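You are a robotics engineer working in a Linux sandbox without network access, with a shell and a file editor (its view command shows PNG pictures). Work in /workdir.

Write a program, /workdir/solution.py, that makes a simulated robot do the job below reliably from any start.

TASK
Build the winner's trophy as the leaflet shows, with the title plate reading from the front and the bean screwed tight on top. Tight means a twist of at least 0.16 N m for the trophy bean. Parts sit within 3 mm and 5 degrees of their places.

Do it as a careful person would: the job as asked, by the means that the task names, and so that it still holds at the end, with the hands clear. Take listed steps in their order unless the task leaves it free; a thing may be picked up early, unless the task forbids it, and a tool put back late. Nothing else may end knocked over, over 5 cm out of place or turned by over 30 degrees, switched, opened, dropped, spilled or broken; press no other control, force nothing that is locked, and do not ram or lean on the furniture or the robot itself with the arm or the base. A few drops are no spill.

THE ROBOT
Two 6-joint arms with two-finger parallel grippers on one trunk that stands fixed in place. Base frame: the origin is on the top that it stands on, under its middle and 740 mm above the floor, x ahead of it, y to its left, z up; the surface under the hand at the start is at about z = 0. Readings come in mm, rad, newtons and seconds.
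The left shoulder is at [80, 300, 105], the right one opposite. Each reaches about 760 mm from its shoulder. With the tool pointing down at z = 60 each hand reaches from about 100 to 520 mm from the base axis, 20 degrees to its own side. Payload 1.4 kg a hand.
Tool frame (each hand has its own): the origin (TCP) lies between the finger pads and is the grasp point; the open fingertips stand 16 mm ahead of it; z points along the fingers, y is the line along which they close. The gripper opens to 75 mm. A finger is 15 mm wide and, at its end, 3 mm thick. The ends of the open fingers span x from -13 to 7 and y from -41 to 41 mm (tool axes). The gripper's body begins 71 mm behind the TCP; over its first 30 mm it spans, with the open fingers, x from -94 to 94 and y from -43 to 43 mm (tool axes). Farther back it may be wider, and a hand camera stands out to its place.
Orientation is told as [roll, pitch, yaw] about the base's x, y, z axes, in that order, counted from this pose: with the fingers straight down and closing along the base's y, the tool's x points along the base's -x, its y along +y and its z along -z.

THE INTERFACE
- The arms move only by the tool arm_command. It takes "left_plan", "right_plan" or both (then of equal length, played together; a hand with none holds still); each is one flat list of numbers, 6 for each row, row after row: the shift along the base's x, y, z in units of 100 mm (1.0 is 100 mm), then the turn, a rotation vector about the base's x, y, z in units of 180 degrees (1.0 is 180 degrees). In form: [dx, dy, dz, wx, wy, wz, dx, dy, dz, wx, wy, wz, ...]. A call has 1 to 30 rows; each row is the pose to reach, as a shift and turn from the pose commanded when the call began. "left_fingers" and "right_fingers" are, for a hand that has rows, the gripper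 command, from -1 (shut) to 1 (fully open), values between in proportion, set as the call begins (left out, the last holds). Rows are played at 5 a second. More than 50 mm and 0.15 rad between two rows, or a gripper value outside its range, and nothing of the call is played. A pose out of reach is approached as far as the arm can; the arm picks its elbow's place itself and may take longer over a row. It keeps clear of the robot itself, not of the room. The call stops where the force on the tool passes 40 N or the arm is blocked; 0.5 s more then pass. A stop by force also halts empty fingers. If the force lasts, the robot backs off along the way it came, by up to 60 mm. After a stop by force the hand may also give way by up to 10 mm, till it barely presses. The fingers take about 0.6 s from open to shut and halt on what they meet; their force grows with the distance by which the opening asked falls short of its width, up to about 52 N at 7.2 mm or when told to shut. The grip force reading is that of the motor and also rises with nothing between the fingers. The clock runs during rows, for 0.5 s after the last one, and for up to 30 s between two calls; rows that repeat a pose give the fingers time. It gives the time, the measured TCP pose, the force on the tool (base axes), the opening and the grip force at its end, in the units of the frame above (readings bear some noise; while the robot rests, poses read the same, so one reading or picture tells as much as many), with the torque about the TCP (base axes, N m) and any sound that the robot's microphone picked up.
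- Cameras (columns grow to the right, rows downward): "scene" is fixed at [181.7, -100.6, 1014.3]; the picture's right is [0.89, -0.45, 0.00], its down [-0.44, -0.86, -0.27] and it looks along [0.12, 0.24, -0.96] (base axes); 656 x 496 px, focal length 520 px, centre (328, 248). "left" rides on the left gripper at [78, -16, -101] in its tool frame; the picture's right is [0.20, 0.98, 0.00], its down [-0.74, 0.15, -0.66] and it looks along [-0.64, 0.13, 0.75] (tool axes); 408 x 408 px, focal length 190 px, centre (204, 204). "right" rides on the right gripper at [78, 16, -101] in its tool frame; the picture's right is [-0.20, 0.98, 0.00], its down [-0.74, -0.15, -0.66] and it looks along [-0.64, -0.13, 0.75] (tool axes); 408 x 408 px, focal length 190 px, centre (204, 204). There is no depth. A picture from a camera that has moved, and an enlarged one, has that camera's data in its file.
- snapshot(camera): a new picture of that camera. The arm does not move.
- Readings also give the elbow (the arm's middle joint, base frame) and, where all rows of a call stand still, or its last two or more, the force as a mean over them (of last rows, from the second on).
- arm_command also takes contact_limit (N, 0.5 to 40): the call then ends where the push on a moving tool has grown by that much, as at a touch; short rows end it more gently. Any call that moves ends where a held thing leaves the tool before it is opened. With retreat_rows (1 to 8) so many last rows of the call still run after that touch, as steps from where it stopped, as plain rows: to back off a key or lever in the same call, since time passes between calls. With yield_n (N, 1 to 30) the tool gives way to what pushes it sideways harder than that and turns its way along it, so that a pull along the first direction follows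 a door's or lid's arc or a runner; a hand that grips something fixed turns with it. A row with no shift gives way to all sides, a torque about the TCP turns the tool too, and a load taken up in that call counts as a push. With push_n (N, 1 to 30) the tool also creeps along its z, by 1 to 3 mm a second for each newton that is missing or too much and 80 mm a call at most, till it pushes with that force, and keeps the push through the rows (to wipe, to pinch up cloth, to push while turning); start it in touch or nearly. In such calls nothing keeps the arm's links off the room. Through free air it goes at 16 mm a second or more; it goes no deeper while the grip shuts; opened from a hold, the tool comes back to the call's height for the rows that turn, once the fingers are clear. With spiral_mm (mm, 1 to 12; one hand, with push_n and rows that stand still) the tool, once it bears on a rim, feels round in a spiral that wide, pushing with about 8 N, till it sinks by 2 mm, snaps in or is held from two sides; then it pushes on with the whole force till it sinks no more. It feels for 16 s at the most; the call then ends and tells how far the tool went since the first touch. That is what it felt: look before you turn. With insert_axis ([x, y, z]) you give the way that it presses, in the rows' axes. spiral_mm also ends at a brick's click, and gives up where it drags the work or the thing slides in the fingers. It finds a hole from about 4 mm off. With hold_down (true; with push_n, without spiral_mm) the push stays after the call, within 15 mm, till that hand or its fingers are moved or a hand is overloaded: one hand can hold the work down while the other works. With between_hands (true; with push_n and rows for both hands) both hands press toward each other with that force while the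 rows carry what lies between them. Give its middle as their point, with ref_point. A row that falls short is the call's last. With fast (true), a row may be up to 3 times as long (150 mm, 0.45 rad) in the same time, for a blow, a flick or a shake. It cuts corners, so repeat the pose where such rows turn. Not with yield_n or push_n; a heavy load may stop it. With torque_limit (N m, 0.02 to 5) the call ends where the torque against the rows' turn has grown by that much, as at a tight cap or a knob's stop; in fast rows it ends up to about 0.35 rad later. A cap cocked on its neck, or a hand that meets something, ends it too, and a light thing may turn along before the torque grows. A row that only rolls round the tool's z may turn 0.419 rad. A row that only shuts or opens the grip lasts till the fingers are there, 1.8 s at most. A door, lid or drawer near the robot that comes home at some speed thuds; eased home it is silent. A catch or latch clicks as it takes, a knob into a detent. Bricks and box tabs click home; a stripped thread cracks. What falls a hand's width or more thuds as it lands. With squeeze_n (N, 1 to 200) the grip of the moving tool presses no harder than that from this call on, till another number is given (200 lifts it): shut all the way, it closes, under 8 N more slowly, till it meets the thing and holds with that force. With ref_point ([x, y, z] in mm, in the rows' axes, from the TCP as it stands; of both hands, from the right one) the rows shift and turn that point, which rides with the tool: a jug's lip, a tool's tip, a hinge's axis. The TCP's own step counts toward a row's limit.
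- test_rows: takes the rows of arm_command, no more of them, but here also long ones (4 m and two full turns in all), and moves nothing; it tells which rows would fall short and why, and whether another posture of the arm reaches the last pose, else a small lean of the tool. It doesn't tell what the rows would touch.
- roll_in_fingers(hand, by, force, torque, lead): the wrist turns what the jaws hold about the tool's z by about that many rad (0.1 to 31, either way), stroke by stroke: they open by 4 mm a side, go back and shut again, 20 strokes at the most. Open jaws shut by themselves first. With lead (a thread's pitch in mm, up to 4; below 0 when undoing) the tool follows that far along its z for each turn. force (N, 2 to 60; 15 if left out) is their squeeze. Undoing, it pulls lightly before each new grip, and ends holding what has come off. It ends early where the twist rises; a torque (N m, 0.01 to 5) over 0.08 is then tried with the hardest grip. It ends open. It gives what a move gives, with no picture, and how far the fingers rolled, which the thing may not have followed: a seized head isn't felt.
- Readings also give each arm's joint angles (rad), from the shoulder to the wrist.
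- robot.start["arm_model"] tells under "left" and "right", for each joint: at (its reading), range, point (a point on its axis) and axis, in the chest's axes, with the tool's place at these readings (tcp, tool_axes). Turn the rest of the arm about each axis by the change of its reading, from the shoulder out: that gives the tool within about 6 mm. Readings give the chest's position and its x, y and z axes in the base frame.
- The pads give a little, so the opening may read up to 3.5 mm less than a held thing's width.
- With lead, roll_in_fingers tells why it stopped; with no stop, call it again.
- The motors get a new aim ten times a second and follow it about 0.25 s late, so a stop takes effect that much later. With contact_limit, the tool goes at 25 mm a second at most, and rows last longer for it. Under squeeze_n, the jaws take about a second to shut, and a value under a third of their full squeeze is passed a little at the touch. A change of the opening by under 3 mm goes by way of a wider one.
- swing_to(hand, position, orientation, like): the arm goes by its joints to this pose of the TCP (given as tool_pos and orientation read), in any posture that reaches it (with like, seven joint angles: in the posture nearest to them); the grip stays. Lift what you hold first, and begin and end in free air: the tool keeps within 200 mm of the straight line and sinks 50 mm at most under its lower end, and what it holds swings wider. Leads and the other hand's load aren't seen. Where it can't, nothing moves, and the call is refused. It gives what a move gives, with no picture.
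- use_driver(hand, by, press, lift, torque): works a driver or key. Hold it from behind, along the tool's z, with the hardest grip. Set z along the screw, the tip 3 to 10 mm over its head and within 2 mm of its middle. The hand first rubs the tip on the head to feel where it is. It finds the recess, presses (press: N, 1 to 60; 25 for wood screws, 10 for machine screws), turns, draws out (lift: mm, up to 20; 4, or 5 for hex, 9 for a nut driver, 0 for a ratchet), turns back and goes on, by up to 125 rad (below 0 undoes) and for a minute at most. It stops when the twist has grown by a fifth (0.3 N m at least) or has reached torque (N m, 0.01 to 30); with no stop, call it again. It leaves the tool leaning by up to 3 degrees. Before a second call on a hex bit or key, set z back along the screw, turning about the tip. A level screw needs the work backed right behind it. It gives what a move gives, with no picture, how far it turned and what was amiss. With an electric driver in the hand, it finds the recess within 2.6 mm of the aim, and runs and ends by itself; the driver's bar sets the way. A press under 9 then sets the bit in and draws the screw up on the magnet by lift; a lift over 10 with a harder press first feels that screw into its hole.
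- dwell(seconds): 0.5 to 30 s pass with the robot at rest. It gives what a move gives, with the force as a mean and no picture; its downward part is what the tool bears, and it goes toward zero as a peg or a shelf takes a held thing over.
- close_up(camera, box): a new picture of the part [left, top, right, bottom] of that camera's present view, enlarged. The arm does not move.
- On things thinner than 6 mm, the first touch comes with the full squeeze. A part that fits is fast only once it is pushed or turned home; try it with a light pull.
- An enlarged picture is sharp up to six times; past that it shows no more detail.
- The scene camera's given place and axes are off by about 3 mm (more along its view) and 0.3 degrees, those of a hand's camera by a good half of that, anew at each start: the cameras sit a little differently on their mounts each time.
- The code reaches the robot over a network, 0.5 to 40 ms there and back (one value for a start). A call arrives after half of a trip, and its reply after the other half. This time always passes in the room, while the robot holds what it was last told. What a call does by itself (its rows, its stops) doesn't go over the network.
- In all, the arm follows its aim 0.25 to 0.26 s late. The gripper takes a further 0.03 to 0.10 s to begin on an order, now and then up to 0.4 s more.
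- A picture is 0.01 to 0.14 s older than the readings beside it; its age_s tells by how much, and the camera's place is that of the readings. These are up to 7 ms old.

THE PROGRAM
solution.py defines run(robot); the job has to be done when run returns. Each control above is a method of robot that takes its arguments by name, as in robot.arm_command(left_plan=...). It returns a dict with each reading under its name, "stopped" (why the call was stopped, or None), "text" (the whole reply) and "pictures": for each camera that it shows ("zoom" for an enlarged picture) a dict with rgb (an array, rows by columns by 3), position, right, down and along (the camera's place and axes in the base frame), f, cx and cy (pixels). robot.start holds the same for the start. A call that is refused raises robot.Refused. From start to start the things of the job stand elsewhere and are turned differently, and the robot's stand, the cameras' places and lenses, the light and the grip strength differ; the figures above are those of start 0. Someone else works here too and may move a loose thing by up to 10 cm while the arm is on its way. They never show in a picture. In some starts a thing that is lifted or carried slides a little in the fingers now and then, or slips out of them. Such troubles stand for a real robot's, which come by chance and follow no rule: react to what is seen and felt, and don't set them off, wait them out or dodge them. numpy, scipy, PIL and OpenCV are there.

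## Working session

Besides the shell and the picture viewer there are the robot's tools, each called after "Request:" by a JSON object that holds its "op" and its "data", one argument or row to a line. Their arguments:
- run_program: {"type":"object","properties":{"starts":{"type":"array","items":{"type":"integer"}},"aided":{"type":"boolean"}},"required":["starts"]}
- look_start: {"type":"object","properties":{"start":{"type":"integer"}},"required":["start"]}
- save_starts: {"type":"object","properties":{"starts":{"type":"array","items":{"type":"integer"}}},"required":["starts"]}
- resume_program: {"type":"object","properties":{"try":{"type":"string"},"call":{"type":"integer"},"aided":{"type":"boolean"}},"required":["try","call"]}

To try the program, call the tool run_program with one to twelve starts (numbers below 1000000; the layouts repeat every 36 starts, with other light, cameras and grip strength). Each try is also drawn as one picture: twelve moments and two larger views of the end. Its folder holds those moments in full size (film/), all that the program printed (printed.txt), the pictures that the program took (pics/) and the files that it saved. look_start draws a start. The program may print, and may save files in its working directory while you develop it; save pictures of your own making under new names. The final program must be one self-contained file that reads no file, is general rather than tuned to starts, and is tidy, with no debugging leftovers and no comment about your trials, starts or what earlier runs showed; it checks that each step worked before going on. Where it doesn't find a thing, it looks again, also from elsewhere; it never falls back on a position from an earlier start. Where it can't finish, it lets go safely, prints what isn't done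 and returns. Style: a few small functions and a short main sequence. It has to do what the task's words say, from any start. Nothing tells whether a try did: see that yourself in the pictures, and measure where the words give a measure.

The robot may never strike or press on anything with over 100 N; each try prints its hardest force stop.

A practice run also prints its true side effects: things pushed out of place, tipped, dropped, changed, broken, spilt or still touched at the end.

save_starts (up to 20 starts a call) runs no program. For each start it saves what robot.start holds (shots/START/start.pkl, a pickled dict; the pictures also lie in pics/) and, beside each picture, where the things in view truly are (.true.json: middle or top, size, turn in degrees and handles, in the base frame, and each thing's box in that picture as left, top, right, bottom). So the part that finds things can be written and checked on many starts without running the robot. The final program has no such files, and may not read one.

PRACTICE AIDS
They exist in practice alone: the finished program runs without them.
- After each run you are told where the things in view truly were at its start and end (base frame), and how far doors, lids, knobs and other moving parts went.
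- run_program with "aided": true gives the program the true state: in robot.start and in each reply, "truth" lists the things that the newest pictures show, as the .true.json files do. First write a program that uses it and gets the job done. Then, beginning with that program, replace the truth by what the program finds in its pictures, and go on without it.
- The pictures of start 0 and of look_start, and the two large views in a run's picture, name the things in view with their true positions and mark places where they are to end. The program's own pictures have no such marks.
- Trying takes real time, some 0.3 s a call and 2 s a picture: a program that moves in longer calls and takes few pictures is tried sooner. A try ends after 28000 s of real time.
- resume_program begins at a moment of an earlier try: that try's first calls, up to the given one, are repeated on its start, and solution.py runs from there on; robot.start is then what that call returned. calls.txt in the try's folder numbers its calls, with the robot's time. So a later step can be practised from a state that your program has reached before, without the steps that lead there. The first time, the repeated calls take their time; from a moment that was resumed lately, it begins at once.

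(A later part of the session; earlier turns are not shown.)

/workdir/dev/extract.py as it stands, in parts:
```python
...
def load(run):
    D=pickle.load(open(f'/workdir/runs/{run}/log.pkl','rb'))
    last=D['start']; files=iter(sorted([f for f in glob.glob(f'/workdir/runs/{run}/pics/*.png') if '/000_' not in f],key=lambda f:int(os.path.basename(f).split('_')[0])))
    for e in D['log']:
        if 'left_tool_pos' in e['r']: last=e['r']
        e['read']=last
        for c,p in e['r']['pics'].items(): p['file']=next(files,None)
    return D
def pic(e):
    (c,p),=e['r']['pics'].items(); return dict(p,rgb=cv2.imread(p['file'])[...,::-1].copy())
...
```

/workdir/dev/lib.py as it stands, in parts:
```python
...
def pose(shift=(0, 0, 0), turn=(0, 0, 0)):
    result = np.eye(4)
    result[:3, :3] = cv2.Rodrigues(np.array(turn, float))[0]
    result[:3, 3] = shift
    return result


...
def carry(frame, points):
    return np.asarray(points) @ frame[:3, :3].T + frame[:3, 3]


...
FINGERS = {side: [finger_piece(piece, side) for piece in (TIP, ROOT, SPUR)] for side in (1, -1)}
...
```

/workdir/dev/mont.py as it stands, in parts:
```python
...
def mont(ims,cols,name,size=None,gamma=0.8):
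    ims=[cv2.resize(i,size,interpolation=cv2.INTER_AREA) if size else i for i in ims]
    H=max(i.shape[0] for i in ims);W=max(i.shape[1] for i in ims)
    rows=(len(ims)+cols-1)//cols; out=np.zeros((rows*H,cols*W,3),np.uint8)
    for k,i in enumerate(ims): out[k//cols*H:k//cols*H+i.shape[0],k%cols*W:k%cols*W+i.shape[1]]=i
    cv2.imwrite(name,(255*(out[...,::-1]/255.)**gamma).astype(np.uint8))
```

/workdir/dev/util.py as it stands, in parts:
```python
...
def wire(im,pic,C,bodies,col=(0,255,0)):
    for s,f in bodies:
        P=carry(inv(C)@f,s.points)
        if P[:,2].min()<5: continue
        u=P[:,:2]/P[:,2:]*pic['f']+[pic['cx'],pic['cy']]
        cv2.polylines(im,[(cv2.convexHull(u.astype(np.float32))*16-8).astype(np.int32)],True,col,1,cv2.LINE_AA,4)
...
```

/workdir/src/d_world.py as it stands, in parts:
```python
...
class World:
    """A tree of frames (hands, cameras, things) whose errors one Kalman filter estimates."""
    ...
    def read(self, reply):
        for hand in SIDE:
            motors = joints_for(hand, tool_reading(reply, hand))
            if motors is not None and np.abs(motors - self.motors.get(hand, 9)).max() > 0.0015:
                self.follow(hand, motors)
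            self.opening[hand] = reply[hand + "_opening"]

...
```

```bash
cd /workdir; cat src/e_outlines.py src/g_motion.py src/h_views.py
```

```text
# ---------------------------------------------------------------- fitting outlines

CHANNELS = np.array([[1 / 3, 1.0, -0.6], [1 / 3, 0, 1.2], [1 / 3, -1.0, -0.6]], np.float32)


class View:
    """One picture, good for as long as its camera has not moved."""

    def __init__(self, world, camera, picture):
        self.world, self.camera, self.rgb = world, camera + " camera", picture["rgb"]
        self.focal, self.centre = picture["f"], np.array([picture["cx"], picture["cy"]])
        self.size = np.array(self.rgb.shape[1::-1])
        self.colour = self.rgb.astype(np.float32) @ CHANNELS

    def project(self, points):
        """Pixels and depths of points in the base frame."""
        local = carry(inv(self.world.frame(self.camera)), points)
        return local[..., :2] / np.maximum(local[..., 2:], 1) * self.focal + self.centre, local[..., 2]

    def within(self, pixels, border=3):
        return ((pixels > border) & (pixels < self.size - border)).all(-1)

    def slopes(self, points):
        """How the pixels change with the points: n x 2 x 3."""
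        pixels, depth = self.project(points)
        axes = self.world.frame(self.camera)[:3, :3].T
        return (self.focal * axes[:2] - (pixels - self.centre)[..., None] * axes[2]) / depth[:, None, None]


def hidden(eye, points, bodies, margin):
    """Which points some body hides from the eye."""
    result = np.zeros(len(points), bool)
    rays = (points - eye) / norm(points - eye, axis=1, keepdims=True)
    for solid, frame in bodies:
        middle = carry(frame, solid.middle) - eye
        near = (norm(np.cross(rays, middle), axis=1) < solid.radius + abs(margin)) & ~result
        if near.any() and solid.heights(carry(inv(frame), eye)).max() > margin:
            result[near] = solid.blocks(carry(inv(frame), eye), carry(inv(frame), points[near]), margin)
    return result


def border(view, points, step):
    """Points along the picture's outline of a convex shape, with their outward normals."""
    pixels, depth = view.project(points)
    if depth.min() < 10 or np.abs(pixels).max() > 2e4:
        return np.zeros((0, 3)), np.zeros((0, 2))
    a = cv2.convexHull(pixels.astype(np.float32), returnPoints=False).ravel()
    b = np.roll(a, -1)
    sides = pixels[b] - pixels[a]
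    ends = np.r_[0, np.cumsum(norm(sides, axis=1))]
    marks = np.arange(step / 2, ends[-1], step)
    side = np.searchsorted(ends, marks) - 1
    length = np.diff(ends)[side, None]
    share = (marks - ends[side])[:, None] / length
    keep = view.within(pixels[a[side]] + share * sides[side])
    near, far = (1 - share) / depth[a[side], None], share / depth[b[side], None]
    spots = (near * points[a[side]] + far * points[b[side]]) / (near + far)
    return spots[keep], (sides[side, ::-1] * (1, -1) / length)[keep]


def outline(view, name, step=5):
    """The visible edges of a thing: points in its own frame, and their normals in the picture."""
    world = view.world
    frame, eye = world.frame(name), world.frame(view.camera)[:3, 3]
    own, found = world.bodies([name]), []
    shapes = [(solid.points, [body for body in own if body[0] is not solid], 0.4) for solid, _ in own]
    for points, rest, margin in shapes + [(rim, own, -0.3) for rim in RIMS.get(name, [])]:
        spots, normals = border(view, carry(frame, points), step)
        found.append(np.c_[spots, normals][~hidden(eye, spots, rest, margin)])
    found = np.vstack(found)
    found = found[~hidden(eye, found[:, :3], world.bodies(n for n in world.things() if n != name), 0.7)]
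    found = found[~hidden(eye, found[:, :3], world.bodies(SIDE), 1.5)]
    return carry(inv(frame), found[:, :3]), found[:, 3:]


def best_shift(view, pixels, normals, doubt):
    """The shift in the picture, within its doubt, that lays the outline on the strongest edges."""
    reach = np.minimum(3.5 * np.sqrt(np.diag(doubt)) + 4, 150)
    stride = max(1.0, reach.max() / 30)
    blurred = cv2.GaussianBlur(view.colour, (0, 0), 0.6 + 0.7 * stride)
    scale = stride / (blurred[..., :1] + 25) / 8
    across, along = (cv2.Sobel(blurred, -1, *order) * scale for order in ((1, 0), (0, 1)))
    shifts = np.stack(np.meshgrid(*[np.arange(-r, r, stride) for r in reach]), -1).reshape(-1, 2)
    few = slice(None, None, len(pixels) // 150 + 1)
    spots = pixels[few] + shifts[:, None]
    u, v = np.clip(spots, 0, view.size - 1).astype(int).transpose(2, 0, 1)
    a, b, (nu, nv) = across[v, u], along[v, u], normals[few].T[..., None].astype(np.float32)
    edge = np.maximum(norm(a * nu + b * nv, axis=2) - norm(b * nu - a * nv, axis=2), 0) * view.within(spots)
    far = np.einsum("ni,ij,nj->n", shifts, inv(doubt + 4 * np.eye(2)), shifts)
    return shifts[np.argmax((edge / (edge + 0.04)).mean(1) - 0.006 * far)]


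def nearest_edges(view, pixels, normals, width):
    """For each outline point the offset of the likeliest edge along its normal, and that edge's strength."""
    offsets = np.arange(-3 * width - 2, 3 * width + 2.1, 0.5)
    line = pixels[:, None] + offsets[:, None] * normals[:, None] - 0.5
    profile = sum(cv2.remap(view.colour, (line + k * normals[:, None, ::-1] * (1, -1)).astype(np.float32), None,
                            cv2.INTER_LINEAR, borderMode=cv2.BORDER_REPLICATE) for k in range(-2, 3)) / 5
    slope = norm(gaussian_filter1d(profile, 2.2, axis=1, order=1, mode="nearest"), axis=2)
    slope *= 2 / (profile[..., 0].mean(1, keepdims=True) + 25)
    before, here, after = slope[:, :-2], slope[:, 1:-1], slope[:, 2:]
    strength = here ** 2 / (here ** 2 + 0.025 ** 2) * ((here >= before) & (here > after))
    choice = (strength * here ** 0.3 * np.exp(-offsets[1:-1] ** 2 / (2 * width ** 2))).argmax(1)
    before, here, after, strength = (a[np.arange(len(pixels)), choice] for a in (before, here, after, strength))
    return offsets[choice + 1] + np.clip((before - after) / (before - 2 * here + after - 1e-9), -1, 1) / 4, strength


def fit(view, name, needed=0.6):
    """Lays a thing's outline on the picture and, if it sits well, lets the filter learn from that.

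    Gives the share of the outline that lies on edges, or None if too little of it is in sight.
    """
    world = view.world
    spots, normals = outline(view, name)
    if len(spots) < 12:
        return None
    points = carry(world.frame(name), spots)
    middle = points.mean(0)
    slope = view.slopes(middle[None])[0]
    per_mm = norm(slope[0])
    doubt = slope @ world.doubt(name, view.camera, middle) @ slope.T + per_mm ** 2 * np.eye(2)
    shift = best_shift(view, view.project(points)[0], normals, 2 * doubt)
    world.renew("picture", np.r_[spread(hypot(0.2, 0.3 / per_mm), 0.2), hypot(0.25, 0.1 * per_mm)])
    prior, own = world.state.copy(), world.slots["picture"]
    for count, width in enumerate(np.array([4, 4, 3, 3, 2, 2, 1.5, 1.5]) * max(1, per_mm / 4)):
        if count in (1, 4):
            spots, normals = outline(view, name)
            if len(spots) < 12:
                world.state = prior
                return None
        motion = np.zeros((7, len(prior)))
        motion[:6] = adjoint(pose(-middle)) @ (world.jacobian(name) - world.jacobian(view.camera))
        motion[:, own] = np.eye(7)
        points = carry(world.frame(name), spots)
        pull = np.einsum("ni,nij->nj", normals, view.slopes(points))
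        rows = np.c_[pull, np.cross(points - middle, pull), np.ones(len(pull))]
        lead = shift * (count == 0) + normals * (rows @ world.state[own])[:, None]
        offset, strength = nearest_edges(view, view.project(points)[0] + lead, normals, width)
        weight = strength / (1 + (offset / (0.8 * width)) ** 2) ** 2
        weight *= min(1, 20 / (weight.sum() + 1e-9)) / (0.35 * width) ** 2
        miss = offset + normals @ shift * (count == 0) + rows @ (motion @ (world.state - prior))
        evidence = motion, rows.T @ (rows * weight[:, None]), rows.T @ (weight * miss)
        world.state = prior + world.gain(*evidence[:2], trust=0.2) @ evidence[2]
    world.state, share = prior, np.mean((np.abs(offset) < 0.8 * width) & (strength > 0.4))
    if share >= needed:
        world.learn(name, view.camera, *evidence)
    return share


# ---------------------------------------------------------------- moving

class Trouble(Exception):
    """A step did not work out."""


FLOOR = (block((-900, 1200), (-1200, 1200), (-50, 0)), np.eye(4))


class Space:
    """Tells how far an arm, with what it holds, stays from everything else."""

    def __init__(self, world, hand, opening=None, ignore=(), load=None, floor=None):
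        self.world, self.hand = world, hand
        self.opening = world.opening[hand] if opening is None else opening
        load = {name: inv(world.frame(hand)) @ world.frame(name) for name in world.things(hand)} if load is None else load
        self.load = [(solid, grip) for name, grip in load.items() for solid in SOLIDS[name]]
        self.fixed = world.bodies(n for n in world.things() + [OTHER[hand]] if n not in (*ignore, *load))
        self.floor = [] if floor is None else [(FLOOR[0], pose(floor * Z))]

    def room(self, joints, enough=40.0):
        frames = self.world.links(self.hand, joints)
        hand = hand_bodies(self.hand, frames[6], self.opening) + [(s, frames[6] @ grip) for s, grip in self.load]
        links = link_bodies(frames)
        enough = clearance(hand + links[1:], self.fixed, enough)
        enough = clearance(hand + links[3:], self.floor, enough)
        return clearance(hand, links[:2], enough)

    def open_way(self, start, end, margin):
        count = int(np.abs(end - start) @ (560, 560, 480, 260, 200, 140) / 25) + 1
        return all(self.room(start + (end - start) * t, margin) >= margin for t in np.linspace(0, 1, count + 1)[::-1])

    def route(self, start, goal, margin):
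        """Corners of a free way between two postures, from two trees that grow toward each other."""
        chance, trees = np.random.default_rng(0), [[[start]], [[goal]]]
        high = np.array([0, -0.25, 1.5, 0.9, 0, 0])
        for count in range(400):
            grown, other = trees[count % 2], trees[1 - count % 2]
            way = grown[0]
            if count:
                aim = start + (goal - start) * chance.random(6)
                aim += (high - aim) * chance.random() * (0, 1, 1, 1, 1, 1) + chance.normal(0, 0.1 + count / 500, 6)
                way = min(grown, key=lambda w: norm(w[-1] - aim))
                aim = way[-1] + (np.clip(aim, LOW + 0.05, HIGH - 0.05) - way[-1]) * chance.uniform(0.4, 1)
                if not self.open_way(way[-1], aim, margin):
                    continue
                way = way + [aim]
                grown.append(way)
            rest = min(other, key=lambda w: norm(w[-1] - way[-1]))
            if self.open_way(way[-1], rest[-1], margin):
                return self.shortened((way + rest[::-1])[::-1 if count % 2 else 1], margin)
        raise Trouble(f"the {self.hand} arm finds no free way")

    def shortened(self, way, margin):
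        if len(way) < 3:
            return way
        skip = next(i for i in range(len(way) - 1, 0, -1) if i == 1 or self.open_way(way[0], way[i], margin))
        return way[:1] + self.shortened(way[skip:], margin)


def in_steps(hand, start, end):
    """Postures from start (left out) to end, each within one row of the one before."""
    tools = [chain(hand, start + (end - start) * t)[6] for t in np.linspace(0, 1, 6)]
    pace = max(max(norm((a - b)[:3, 3]) / 32, norm(turn_of(a @ inv(b))) / 0.09) for a, b in zip(tools, tools[1:]))
    count = int(5 * pace) + 1
    return [start + (end - start) * t for t in np.arange(1, count + 1) / count]


class Rig:
    """The robot, moved and read through the filter."""

    def __init__(self, robot):
        self.robot, self.reply, self.world = robot, robot.start, World(robot.start)
        self.lead = {hand: np.zeros(6) for hand in SIDE}
        self.lenses = {name: View(self.world, name, picture) for name, picture in robot.start["pictures"].items()}

    def call(self, control, **arguments):
        try:
            reply = getattr(self.robot, control)(**arguments)
        except self.robot.Refused as refusal:
            raise Trouble(f"{control} was refused: {refusal}") from refusal
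        if "left_tool_pos" in reply:
            self.reply = reply
            self.world.read(reply)
        return reply

    def play(self, hand, way, **options):
        """Runs through joint postures, leading each joint by its friction. Gives the reason for a stop, if any."""
        world = self.world
        postures = [joints for a, b in zip([world.joints[hand], *way], way) for joints in in_steps(hand, a, b)]
        for first in range(0, len(postures), 29):
            part, last, lead = postures[first:first + 29], world.joints[hand], self.lead[hand]
            origin, rows = chain(hand, world.motors[hand] + lead * FRICTION)[6], []
            for joints in part:
                lead, last = np.clip(lead + (joints - last) / 0.001, -1, 1), joints
                aim = chain(hand, joints + lead * (FRICTION + BACKLASH))[6]
                rows.append(np.r_[(aim - origin)[:3, 3] / 100, turn_of(aim @ inv(origin)) / pi])
                world.follow(hand, np.where(abs(joints - part[-1]) > 0.012, joints, world.motors[hand]))
            reply = self.call("arm_command", **{hand + "_plan": np.ravel(rows + rows[-1:]).tolist()}, **options)
            self.lead[hand] = np.zeros(6) if reply["stopped"] else lead
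            if reply["stopped"]:
                return reply["stopped"]
        return None

    def line(self, hand, *tools, step=25.0, **options):
        """Moves the tool along straight lines."""
        corners_ = [self.world.frame(hand), *tools]
        postures = [self.world.solve(hand, tool, 0.0) for a, b in zip(corners_, tools) for tool in between(a, b, step, 0.08)]
        if any(joints is None for joints in postures):
            raise Trouble(f"the {hand} arm cannot reach along its way")
        return self.play(hand, postures, **options)

    def travel(self, hand, goal, **options):
        """Moves to a posture by a way that keeps clear of everything and well above the loose parts."""
        start, space = self.world.joints[hand], Space(self.world, hand, floor=50)
        margin = min(space.room(start), space.room(goal), 28.0) * 0.8 - 0.5
        if self.play(hand, space.route(start, goal, margin)[1:], **options):
            raise Trouble(f"the {hand} arm was stopped on its way: {self.reply['stopped']}")

    def fingers(self, hand, opening, squeeze=200):
        self.play(hand, [self.world.joints[hand]] * (6 if opening == 0 else 2),
                  squeeze_n=squeeze, **{hand + "_fingers": min(opening / 37.5 - 1, 1)})
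        return self.world.opening[hand]

    def view(self, camera, point=None, radius=0.0):
        """A new picture; with a point, enlarged round it. None if that is out of the camera's field."""
        if point is None:
            return View(self.world, camera, self.call("snapshot", camera=camera)["pictures"][camera])
        lens = self.lenses[camera]
        pixel, depth = lens.project(point)
        if depth < 30 or not lens.within(pixel):
            return None
        half = lens.size / 2 * np.clip(2 * radius * lens.focal / depth / lens.size.min(), 1 / 6, 1)
        middle = np.clip(pixel, half, lens.size - half)
        box = [int(round(value)) for value in (*(middle - half), *(middle + half))]
        return View(self.world, camera, self.call("close_up", camera=camera, box=box)["pictures"]["zoom"])

    def measure(self, camera, name, spot=None, radius=None, also=(), needed=0.6):
        """Takes a close look at a thing, or at a spot on it, and fits it and the things named."""
        points = np.vstack([solid.points for solid in SOLIDS[name]])
        middle = (points.min(0) + points.max(0)) / 2
        point = carry(self.world.frame(name), middle if spot is None else spot)
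        doubt = np.sqrt(np.linalg.eigvalsh(self.world.doubt(name, camera + " camera", point))[1])
        view = self.view(camera, point, (radius or 1.15 * norm(points - middle, axis=1).max()) + 3 * doubt + 3)
        if view is None:
            return None
        share = fit(view, name, needed)
        for other in also:
            fit(view, other, needed)
        return share


# ---------------------------------------------------------------- choosing where to look from

def bearing(hand, point):
    return atan2(point[1] - 300 * SIDE[hand], point[0] - 60)


def lookouts(world, hand, point, distances, tilts, swings=(0, 20, -20, 40, -40, 65, -65, 90, -90)):
    """Free postures from which the hand's camera has a clear sight of the point, best first."""
    space, mount = Space(world, hand, floor=50), world.tree[hand + " camera"][1][:3, 3]
    screens = world.bodies(n for n in ("leaflet", "stand", OTHER[hand]) if n in world.slots)
    for swing, distance, tilt in itertools.product(swings, distances, tilts):
        axes = pointing(bearing(hand, point) + radians(swing), radians(tilt))
        tool = pose(point - carry(axes, mount + distance * np.array([-0.26, 0.1 * SIDE[hand], 0.96]))) @ axes
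        joints = world.solve(hand, tool, 0.06)
        if joints is not None and space.room(joints) > 28 and not hidden(carry(tool, mount), point[None], screens, 10)[0]:
            yield joints


def rise(rig, hand):
    """From wherever the hand starts, straight up and then back to a high posture."""
    tool = rig.world.frame(hand)
    heading = bearing(hand, tool[:3, 3])
    back = -30 * np.array([np.cos(heading), np.sin(heading), 0]) * (norm(tool[:2, 3] - (60, 300 * SIDE[hand])) > 300)
    rig.line(hand, pose((*(tool[:3, 3] + back)[:2], 270)) @ pointing(heading, radians(45)))
```

```bash
cd /workdir; cat dev/build.sh dev/hooks.py dev/e6.py dev/util.py dev/layouts.py dev/mont.py dev/extract.py; ls dev runs
```

```text
#!/bin/bash
# usage: build.sh [extra dev files]; writes lib.py (sources only) and solution.py
cd /workdir; cat src/[a-z]_*.py > dev/lib.py; cat dev/lib.py "$@" > solution.py
# ======== development hooks
import pickle, time, traceback
np.set_printoptions(precision=2,suppress=True,linewidth=170)
LOG=[]; NOTES=open('notes.txt','w'); SHOTS=[]; TRUTH={}; NCALL=[0]
def note(*a): print('[%d]'%NCALL[0],*a,file=NOTES,flush=True)
_call=Rig.call
def call(self,control,**k):
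    r=_call(self,control,**k); NCALL[0]+=1
    for t in r.get('truth') or []: TRUTH[t['name'].split()[-1]]=t
    e={a:b for a,b in r.items() if a not in('pictures','text')}; e['pics']={c:{a:b for a,b in p.items() if a!='rgb'} for c,p in (r.get('pictures') or {}).items()}
    LOG.append(dict(n=NCALL[0],control=control,args=k,r=e,tree={n:(v[0],self.world.frame(n)) for n,v in self.world.tree.items()} if e['pics'] else None,hands={h:self.world.frame(h) for h in SIDE}))
    if r.get('stopped'): note('STOPPED',r['stopped'])
    for a in r:
        if 'reach' in a or 'sound' in a or 'heard' in a or 'clear' in a: note('!!',a,r[a])
    return r
Rig.call=call
_fit=fit
def fit(view,name,needed=0.6):
    w=view.world; mid=lambda: carry(w.frame(name),(0,0,HEIGHT.get(name,20)/2)); rel=lambda: carry(inv(w.frame(view.camera)),mid())
    a=rel(); s=_fit(view,name,needed); b=rel()
    if s is not None:
        ray=a/norm(a); d=b-a; LOG[-1].setdefault('fits',[]).append((name,s,s>=needed))
        note('   fit',view.camera[:-7],name,'share %.2f side %.1f depth %.1f (d %.0f f %.0f)'%(s,norm(d-ray*(d@ray)),d@ray,norm(a),view.focal))
        if not hasattr(view,'im'): view.im=view.rgb.copy(); SHOTS.append((NCALL[0],view.im))
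        sp,_=outline(view,name,9)
        for p in view.project(carry(w.frame(name),sp))[0]: cv2.circle(view.im,(int(p[0]*16-8),int(p[1]*16-8)),16,(0,255,0) if s>=needed else (255,0,0),-1,cv2.LINE_AA,4)
    return s
def put_truth(w,T,sp=spread((4,4,.1),(.1,.1,3))):
    for n,t in T.items():
        yaw=radians(t['yaw']+(90 if n in('plinth','plate','rest','leaflet') else 0)); F=pose([*t['centre'][:2],8 if n=='plate' else 0],yaw*Z)
        w.put(n,None,F@pose(-10*X) if n=='cup' else F,sp)
def finish(robot):
    st={a:b for a,b in robot.start.items() if a!='pictures'}; st['pictures']=robot.start['pictures']
    pickle.dump(dict(start=st,log=LOG,shots=[(n,cv2.imencode('.jpg',im[...,::-1],[1,88])[1]) for n,im in SHOTS]),open('log.pkl','wb'))
def guarded(body):
    def run(robot):
        for t in robot.start.get('truth') or []: TRUTH[t['name'].split()[-1]]=t
        try: body(robot)
        except Exception: traceback.print_exc(limit=-4)
        finally: finish(robot)
    return run
def body(robot):
    rig=Rig(robot); w=rig.world; rng=np.random.default_rng(1)
    for h in SIDE: rise(rig,h)
    rig.view('scene'); [rig.view(h) for h in SIDE]
    put_truth(w,TRUTH)
    for h in SIDE:
        home=np.array([SIDE[h]*.3,-.3,1.4,1.,0,0]); qs=[]
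        while len(qs)<60:
            p=carry(w.frame(rng.choice([n for n in w.things() if n not in('leaflet','stand')])),(0,0,20))+rng.normal(0,30,3)*[1,1,0]
            if norm((p-w.frame('plinth')[:3,3])[:2])>260: continue
            qs+=list(lookouts(w,h,p,(rng.uniform(200,420),),(rng.uniform(0,60),),(rng.uniform(-100,100),)))
        cur=w.joints[h]
        while qs:
            i=int(np.argmin([norm(q-cur) for q in qs])); cur=qs.pop(i)
            try: rig.travel(h,cur)
            except Trouble as e: note(e); continue
            rig.view(h)
            if len(qs)%20==0:
                for s in (1,-1,1,-1):
                    d=s*np.array([1,-1,-1,-1,1,1])*.035; rig.play(h,[cur+d,cur+d,cur+d/2,cur]); rig.view(h)
        rig.travel(h,home)
run=guarded(body)
import sys,pickle; sys.path.insert(0,'dev')
from lib import *
from mont import mont
from layouts import layout
def put_truth(w,T,sp=spread((1,1,.1),(.1,.1,1))):
    for n,t in T.items():
        yaw=radians(t['yaw']+(90 if n in('plinth','plate','rest','leaflet') else 0)); F=pose([*t['centre'][:2],8 if n=='plate' else 0],yaw*Z)
        w.put(n,None,F@pose(-10*X) if n=='cup' else F,sp)
def wire(im,pic,C,bodies,col=(0,255,0)):
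    for s,f in bodies:
        P=carry(inv(C)@f,s.points)
        if P[:,2].min()<5: continue
        u=P[:,:2]/P[:,2:]*pic['f']+[pic['cx'],pic['cy']]
        cv2.polylines(im,[(cv2.convexHull(u.astype(np.float32))*16-8).astype(np.int32)],True,col,1,cv2.LINE_AA,4)
if __name__=='__main__':
  ims=[]
  for n in (0,18,9,26):
    s=pickle.load(open(f'shots/{n}/start.pkl','rb')); w=World(s); put_truth(w,layout(n)); pic=s['pictures']['scene']; im=pic['rgb'].copy()
    wire(im,pic,w.frame('scene camera'),w.bodies(w.things()+['left','right'])); ims.append(im)
    print(w.joints['left'],s['left_joint angles'],w.frame('left')[:3,3],s['left_tool_pos'])
  mont(ims,2,'tmp/a.png')
import json,glob,pickle,numpy as np
def layout(n):
    T={}
    for c in('scene','left','right'):
        try: d=json.load(open(f'/workdir/shots/{n}/pics/000_{c}.true.json'))
        except Exception as e: continue
        for t in (d if isinstance(d,list) else d.get('things',d)):
            T[t['name'].split()[-1]]=t
    return T
if __name__=='__main__':
    print(layout(0)['cup'])
    for n in range(36):
        T=layout(n); print(n,' '.join(f"{k[:4]}({T[k]['centre'][0]:.0f},{T[k]['centre'][1]:.0f})" if k in T else k[:4]+'(?)' for k in 'plinth plate foot column collar stem saucer cup lid bean leaflet'.split()))
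import cv2,numpy as np
def mont(ims,cols,name,size=None,gamma=0.8):
    ims=[cv2.resize(i,size,interpolation=cv2.INTER_AREA) if size else i for i in ims]
    H=max(i.shape[0] for i in ims);W=max(i.shape[1] for i in ims)
    rows=(len(ims)+cols-1)//cols; out=np.zeros((rows*H,cols*W,3),np.uint8)
    for k,i in enumerate(ims): out[k//cols*H:k//cols*H+i.shape[0],k%cols*W:k%cols*W+i.shape[1]]=i
    cv2.imwrite(name,(255*(out[...,::-1]/255.)**gamma).astype(np.uint8))
import sys,pickle,time,glob,os; sys.path.insert(0,'/workdir/dev')
from util import *
np.set_printoptions(precision=2,suppress=True,linewidth=170)
def load(run):
    D=pickle.load(open(f'/workdir/runs/{run}/log.pkl','rb'))
    last=D['start']; files=iter(sorted([f for f in glob.glob(f'/workdir/runs/{run}/pics/*.png') if '/000_' not in f],key=lambda f:int(os.path.basename(f).split('_')[0])))
    for e in D['log']:
        if 'left_tool_pos' in e['r']: last=e['r']
        e['read']=last
        for c,p in e['r']['pics'].items(): p['file']=next(files,None)
    return D
def pic(e):
    (c,p),=e['r']['pics'].items(); return dict(p,rgb=cv2.imread(p['file'])[...,::-1].copy())
def extract(run):
    D=load(run); w=World(D['start']); T={t['name'].split()[-1]:t for t in D['start']['truth']}; out=[]; groups=[]
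    for e in D['log']:
        for t in e['r'].get('truth') or []: T[t['name'].split()[-1]]=t
        if e['control']=='arm_command': groups.append([])
        elif e['r']['pics'] and e['args']['camera']!='scene' and groups: groups[-1].append((e,dict(T)))
    for g in groups:
        if not g or len({e['args']['camera'] for e,_ in g})>1: continue
        e,T=min(g,key=lambda a:list(a[0]['r']['pics'].values())[0]['f']); h=e['args']['camera']
        if list(e['r']['pics'].values())[0]['f']>450: continue
        w=World(D['start']); w.read(e['read']); put_truth(w,T,spread((.4,.4,.1),(.05,.05,.4)))
        w.renew(h,np.r_[np.zeros(21),spread(12,3)]); w.renew(h+' camera',np.zeros(6)); names=[n for n in ['plinth']+ORDER+['bean','plate'] if n in T]
        v=View(w,h,pic(e)); O=[(n,*outline(v,n,4)) for n in names]
        P=np.vstack([carry(w.frame(n),s) for n,s,_ in O]); N=np.vstack([k for _,_,k in O])
        if len(P)<60: continue
        k=len(P)//250+1; P,N=P[::k],N[::k]
        C=w.frame(v.camera); L=carry(inv(C),P); F=cv2.GaussianBlur(v.colour,(0,0),2*v.focal/190); F0=F[...,:1]+25; gx=cv2.Sobel(F,-1,1,0)/F0; gy=cv2.Sobel(F,-1,0,1)/F0
        gr=np.radians(np.mgrid[-9:9.1:.7,-9:9.1:.7,-7:7.1:1.4].reshape(3,-1).T); sc=[]
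        for Rm in np.array_split(Rotation.from_rotvec(gr).as_matrix(),10):
            q=L@Rm; p=np.clip((q[...,:2]/q[...,2:]*v.focal+v.centre).astype(int),0,407); m=norm(gx[p[...,1],p[...,0]]*N[:,:1]+gy[p[...,1],p[...,0]]*N[:,1:],axis=2); sc.append((m/(m+.2)).mean(1))
        d=inv(w.frame(h))@C@pose(turn=gr[np.concatenate(sc).argmax()])@inv(C)@w.frame(h)
        sl=w.slots[h][21:]; w.state[sl]=np.r_[d[:3,3],turn_of(d)]
        # camera-centred doubt
        A=inv(adjoint(w.frame(h)))@adjoint(C); order=sorted(O,key=lambda o:-len(o[1]))
        for it,(a,b) in enumerate(((8,1.5),(4,.8),(4,.8))):
            st=w.state[sl].copy(); put_truth(w,T,spread((.4,.4,.1),(.05,.05,.4))); w.cov[sl]=0; w.cov[:,sl]=0; w.cov[np.ix_(sl,sl)]=A@np.diag(spread(a,b)**2)@A.T
            sh={n:fit(v,n,.6) for n,_,_ in order}
        for e2,_ in g:
            if e2 is not e:
                v2=View(w,h,pic(e2))
                for n in names: fit(v2,n,.65)
        sd=np.sqrt(np.diag(w.cov)[sl]); good=[n for n,s in sh.items() if s and s>.6]
        out.append(dict(run=run,h=h,n=e['n'],q=w.joints[h].copy(),true=w.frame(h),cov=w.cov[np.ix_(sl,sl)].copy(),good=good,sh=sh))
    return out
if __name__=='__main__':
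    for run in sys.argv[1:]:
        o=extract(run); pickle.dump(o,open(f'/workdir/tmp/ex_{run}.pkl','wb'))
        print(run,len(o),np.median([np.sqrt(np.diag(a['cov'])) for a in o],0)*[1,1,1,57,57,57],[len(a['good']) for a in o])
dev:
base.py
build.sh
cal0.pkl
cal0.py
cal1.py
cal2.py
cal3.py
cal4.py
e1.py
e2.py
e3.py
e4.py
e5.py
e6.py
extract.py
fit0.py
fr0.py
fr1.py
fr2.py
hooks.py
layouts.py
lib.py
models.py
mont.py
plinth0.py
plinth1.py
replay.py
shapefit.py
shapes0.py
util.py
zooms.py

runs:
002_start1
003_start0
005_start35
006_start24
006_start43
006_start7
007_start3
007_start35
007_start9
008_start18
008_start27
008_start35
008_start4
009_start24
009_start43
009_start7
010_start3
011_start3
012_start0
012_start19
012_start28
013_start14
013_start19
014_start14
014_start19
```

View /workdir/start0/pics/000_scene.png

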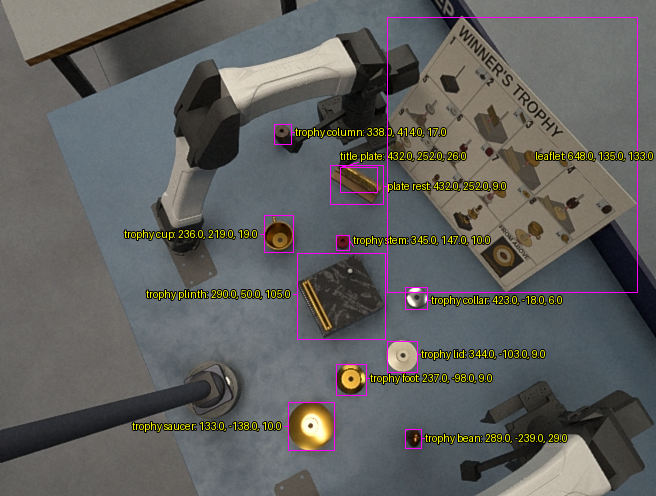

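```bash
cd /workdir; python dev/layouts.py; ls runs/012_start0 runs/012_start0/pics | head -30
```

```text
{'name': 'trophy cup', 'centre': [236.0, 219.0, 19.0], 'size': [78.0, 58.0, 38.0], 'yaw': 79.0, 'tilt': 0, 'foot_top_z': [0.0, 38.0]}
0 plin(290,50) plat(432,252) foot(237,-98) colu(338,414) coll(423,-18) stem(345,147) sauc(133,-138) cup(236,219) lid(344,-103) bean(289,-239) leaf(648,135)
1 plin(290,-150) plat(346,14) foot(?) colu(482,4) coll(305,-622) stem(405,162) sauc(178,20) cup(131,160) lid(417,-221) bean(294,-537) leaf(653,-179)
2 plin(290,50) plat(425,269) foot(156,-133) colu(218,164) coll(457,157) stem(330,168) sauc(107,98) cup(307,484) lid(279,-274) bean(302,-202) leaf(621,-38)
3 plin(290,-150) plat(308,39) foot(378,-636) colu(391,-12) coll(408,-465) stem(440,225) sauc(128,-173) cup(125,58) lid(268,-334) bean(479,-324) leaf(643,-96)
4 plin(290,50) plat(368,276) foot(474,-68) colu(300,223) coll(379,-88) stem(421,87) sauc(354,-346) cup(502,201) lid(260,-143) bean(409,-247) leaf(663,-30)
5 plin(290,-50) plat(322,89) foot(370,-290) colu(149,-64) coll(182,-221) stem(381,219) sauc(204,-496) cup(219,245) lid(354,-174) bean(450,-201) leaf(611,-3)
6 plin(291,250) plat(389,438) foot(32,136) colu(59,589) coll(223,95) stem(441,318) sauc(428,95) cup(438,599) lid(242,-264) bean(348,-52) leaf(668,174)
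7 plin(290,0) plat(377,216) foot(176,-218) colu(127,-123) coll(438,-124) stem(227,171) sauc(142,-15) cup(430,41) lid(157,-496) bean(333,-289) leaf(635,0)
8 plin(290,-50) plat(342,164) foot(432,-289) colu(358,337) coll(407,-9) stem(135,89) sauc(444,-124) cup(465,271) lid(214,-210) bean(?) leaf(643,-57)
9 plin(240,100) plat(261,313) foot(60,-145) colu(369,70) coll(348,-223) stem(403,273) sauc(22,117) cup(387,368) lid(309,-377) bean(429,-203) leaf(594,94)
10 plin(240,0) plat(286,236) foot(387,-80) colu(255,359) coll(183,108) stem(263,107) sauc(153,-145) cup(394,77) lid(111,-435) bean(284,-274) leaf(617,89)
11 plin(240,-200) plat(221,-8) foot(285,-512) colu(333,29) coll(451,-288) stem(135,199) sauc(363,-234) cup(325,-53) lid(247,-380) bean(321,-333) leaf(617,-278)
12 plin(290,100) plat(286,269) foot(310,-195) colu(91,70) coll(356,-330) stem(464,499) sauc(449,107) cup(225,441) lid(509,-149) bean(222,-349) leaf(640,124)
13 plin(290,50) plat(366,266) foot(66,-104) colu(207,427) coll(458,203) stem(113,151) sauc(212,-294) cup(499,383) lid(437,-61) bean(301,-334) leaf(677,120)
14 plin(290,50) plat(400,223) foot(356,-234) colu(393,-84) coll(415,121) stem(305,192) sauc(157,-87) cup(207,181) lid(138,-384) bean(256,-132) leaf(647,107)
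15 plin(290,-50) plat(449,146) foot(294,-214) colu(425,-50) coll(467,-160) stem(135,60) sauc(238,-473) cup(302,204) lid(219,-329) bean(380,-224) leaf(662,11)
16 plin(290,50) plat(346,247) foot(455,-78) colu(493,128) coll(202,-60) stem(502,428) sauc(49,-143) cup(153,47) lid(345,-228) bean(372,-373) leaf(650,100)
17 plin(240,0) plat(322,212) foot(422,-221) colu(202,393) coll(196,-120) stem(471,186) sauc(293,-239) cup(439,39) lid(144,-232) bean(446,-397) leaf(612,91)
18 plin(290,-50) plat(361,156) foot(223,-456) colu(262,224) coll(433,27) stem(321,375) sauc(123,-149) cup(496,251) lid(319,-180) bean(163,-527) leaf(633,-160)
19 plin(240,0) plat(350,213) foot(201,-209) colu(406,124) coll(414,-159) stem(239,127) sauc(403,19) cup(206,232) lid(357,-360) bean(316,-212) leaf(603,46)
20 plin(290,-150) plat(280,-18) foot(281,-419) colu(356,9) coll(427,-568) stem(120,108) sauc(475,-41) cup(359,148) lid(448,-285) bean(268,-254) leaf(660,-162)
21 plin(290,-50) plat(295,147) foot(280,-497) colu(415,-92) coll(322,-411) stem(312,299) sauc(478,18) cup(126,113) lid(135,-146) bean(408,-314) leaf(656,-79)
22 plin(290,150) plat(405,350) foot(174,-331) colu(405,229) coll(510,177) stem(?) sauc(458,-106) cup(271,297) lid(59,-170) bean(399,-289) leaf(662,96)
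23 plin(290,50) plat(336,277) foot(372,-321) colu(340,171) coll(279,-317) stem(491,425) sauc(438,-72) cup(120,99) lid(132,-34) bean(295,-131) leaf(643,153)
24 plin(290,0) plat(322,157) foot(439,-240) colu(243,222) coll(448,88) stem(171,192) sauc(127,-39) cup(137,74) lid(224,-148) bean(274,-223) leaf(637,-62)
25 plin(290,50) plat(297,294) foot(254,-200) colu(203,202) coll(346,-107) stem(357,146) sauc(141,-117) cup(205,419) lid(170,-413) bean(329,-307) leaf(539,176)
26 plin(290,-150) plat(254,-20) foot(462,-246) colu(84,-147) coll(373,-285) stem(112,10) sauc(142,-431) cup(412,133) lid(314,-420) bean(233,-281) leaf(636,-153)
27 plin(290,-50) plat(295,100) foot(257,-327) colu(420,-168) coll(336,-182) stem(452,372) sauc(95,-106) cup(116,16) lid(417,-433) bean(528,-430) leaf(586,-124)
28 plin(290,-50) plat(305,136) foot(254,-420) colu(465,46) coll(423,-218) stem(386,353) sauc(153,-174) cup(222,249) lid(498,-315) bean(458,-434) leaf(657,-47)
29 plin(290,150) plat(419,374) foot(147,-156) colu(166,-19) coll(294,-145) stem(358,263) sauc(309,-40) cup(254,498) lid(459,-15) bean(257,-295) leaf(621,114)
30 plin(291,250) plat(312,440) foot(140,-62) colu(235,553) coll(409,228) stem(251,393) sauc(101,159) cup(380,621) lid(335,-4) bean(271,-226) leaf(?)
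31 plin(290,50) plat(300,309) foot(113,-136) colu(216,476) coll(434,-360) stem(421,132) sauc(168,-283) cup(435,214) lid(351,-141) bean(365,-258) leaf(637,9)
32 plin(290,-50) plat(342,143) foot(248,-372) colu(208,193) coll(445,0) stem(115,33) sauc(371,-244) cup(436,289) lid(59,-104) bean(354,-443) leaf(627,-9)
33 plin(290,0) plat(458,99) foot(201,-346) colu(70,-77) coll(262,124) stem(79,60) sauc(260,-158) cup(332,214) lid(474,-240) bean(434,-69) leaf(658,-104)
34 plin(290,0) plat(306,201) foot(379,-387) colu(98,144) coll(176,64) stem(257,111) sauc(264,-189) cup(512,231) lid(220,-361) bean(367,-235) leaf(625,-132)
35 plin(240,-100) plat(322,55) foot(144,-425) colu(323,180) coll(369,-162) stem(248,215) sauc(263,-247) cup(360,293) lid(373,-246) bean(292,-349) leaf(546,35)
runs/012_start0:
calls.txt
film
film.png
log.pkl
notes.txt
pics
printed.txt
solution.py

runs/012_start0/pics:
000_left.json
000_left.png
000_right.json
000_right.png
000_scene.json
000_scene.png
004_scene.json
004_scene.png
005_left.json
005_left.png
006_right.json
006_right.png
007_zoom.json
007_zoom.png
008_zoom.json
008_zoom.png
009_zoom.json
009_zoom.png
010_zoom.json
```

```bash
cd /workdir; cat > dev/fing0.py <<'E'
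import sys; sys.path.insert(0,'dev')
from extract import *
ims=[]
for run in ('012_start0','012_start19','012_start28'):
    D=load(run); w=World(D['start'])
    for e in D['log']:
        if e['control']=='close_up' and e['args']['camera']!='scene':
            h=e['args']['camera']; w.read(e['read']); p=pic(e)
            C=w.tree[h+' camera'][1]; 
            pts=np.array([[0,s*w.opening[h]/2,12] for s in(1,-1)]); L=carry(inv(C),pts); u=L[:,:2]/L[:,2:]*p['f']+[p['cx'],p['cy']]
            if ((u>100)&(u<308)).all(1).any() and p['f']>800:
                print(run,e['n'],h,w.opening[h],e['args']['box'],p['f'])
                im=(255*(p['rgb']/255.)**.6).astype(np.uint8)
                wire(im,p,C,[(FINGERS[s][0],pose(s*w.opening[h]/2*Y)) for s in(1,-1)]); ims.append(im)
print(len(ims)); mont(ims[:12],4,'tmp/a.png',size=(360,360),gamma=1)
E
python dev/fing0.py
```

```text
012_start0 18 left 75.2 [213, 158, 297, 242] 924.3
012_start0 19 left 75.2 [103, 136, 194, 227] 853.2
012_start0 21 left 30.4 [160, 147, 247, 235] 882.3
012_start0 23 left 0.0 [160, 147, 247, 235] 882.3
012_start0 25 left 75.2 [213, 158, 297, 242] 924.3
012_start0 26 left 75.2 [103, 136, 194, 227] 853.2
012_start0 100 right 75.2 [212, 135, 303, 226] 853.2
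012_start0 101 right 75.2 [109, 156, 193, 240] 924.3
012_start0 103 right 30.0 [159, 146, 246, 233] 892.5
012_start0 105 right 0.0 [159, 146, 246, 233] 892.5
012_start0 107 right 75.2 [212, 135, 303, 226] 853.2
012_start0 108 right 75.2 [109, 156, 193, 240] 924.3
012_start19 18 left 75.0 [214, 158, 298, 242] 924.3
012_start19 19 left 75.0 [103, 136, 194, 227] 853.2
012_start19 21 left 30.3 [161, 147, 248, 235] 882.3
012_start19 23 left 0.0 [161, 147, 248, 235] 882.3
012_start19 25 left 75.0 [214, 158, 298, 242] 924.3
012_start19 26 left 75.0 [103, 136, 194, 227] 853.2
012_start19 91 right 75.0 [215, 137, 305, 227] 862.7
012_start19 92 right 75.0 [112, 158, 196, 241] 924.3
012_start19 94 right 29.9 [162, 148, 248, 234] 902.8
012_start19 96 right 0.0 [162, 148, 248, 234] 902.8
012_start19 98 right 74.8 [215, 137, 305, 227] 862.7
012_start19 99 right 74.8 [112, 158, 196, 241] 924.3
012_start28 18 left 75.0 [213, 158, 297, 242] 924.3
012_start28 19 left 75.0 [103, 137, 194, 228] 853.2
012_start28 21 left 30.2 [160, 148, 248, 235] 882.3
012_start28 23 left 0.0 [160, 148, 248, 235] 882.3
012_start28 25 left 74.9 [213, 158, 297, 242] 924.3
012_start28 26 left 74.9 [103, 137, 194, 228] 853.2
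012_start28 82 right 75.0 [212, 137, 302, 227] 862.7
012_start28 83 right 75.0 [110, 158, 193, 241] 935.5
012_start28 85 right 30.4 [159, 148, 246, 234] 892.5
012_start28 87 right 0.0 [159, 148, 246, 234] 892.5
012_start28 89 right 74.9 [212, 137, 302, 227] 862.7
012_start28 90 right 74.9 [110, 158, 193, 241] 935.5
36
```

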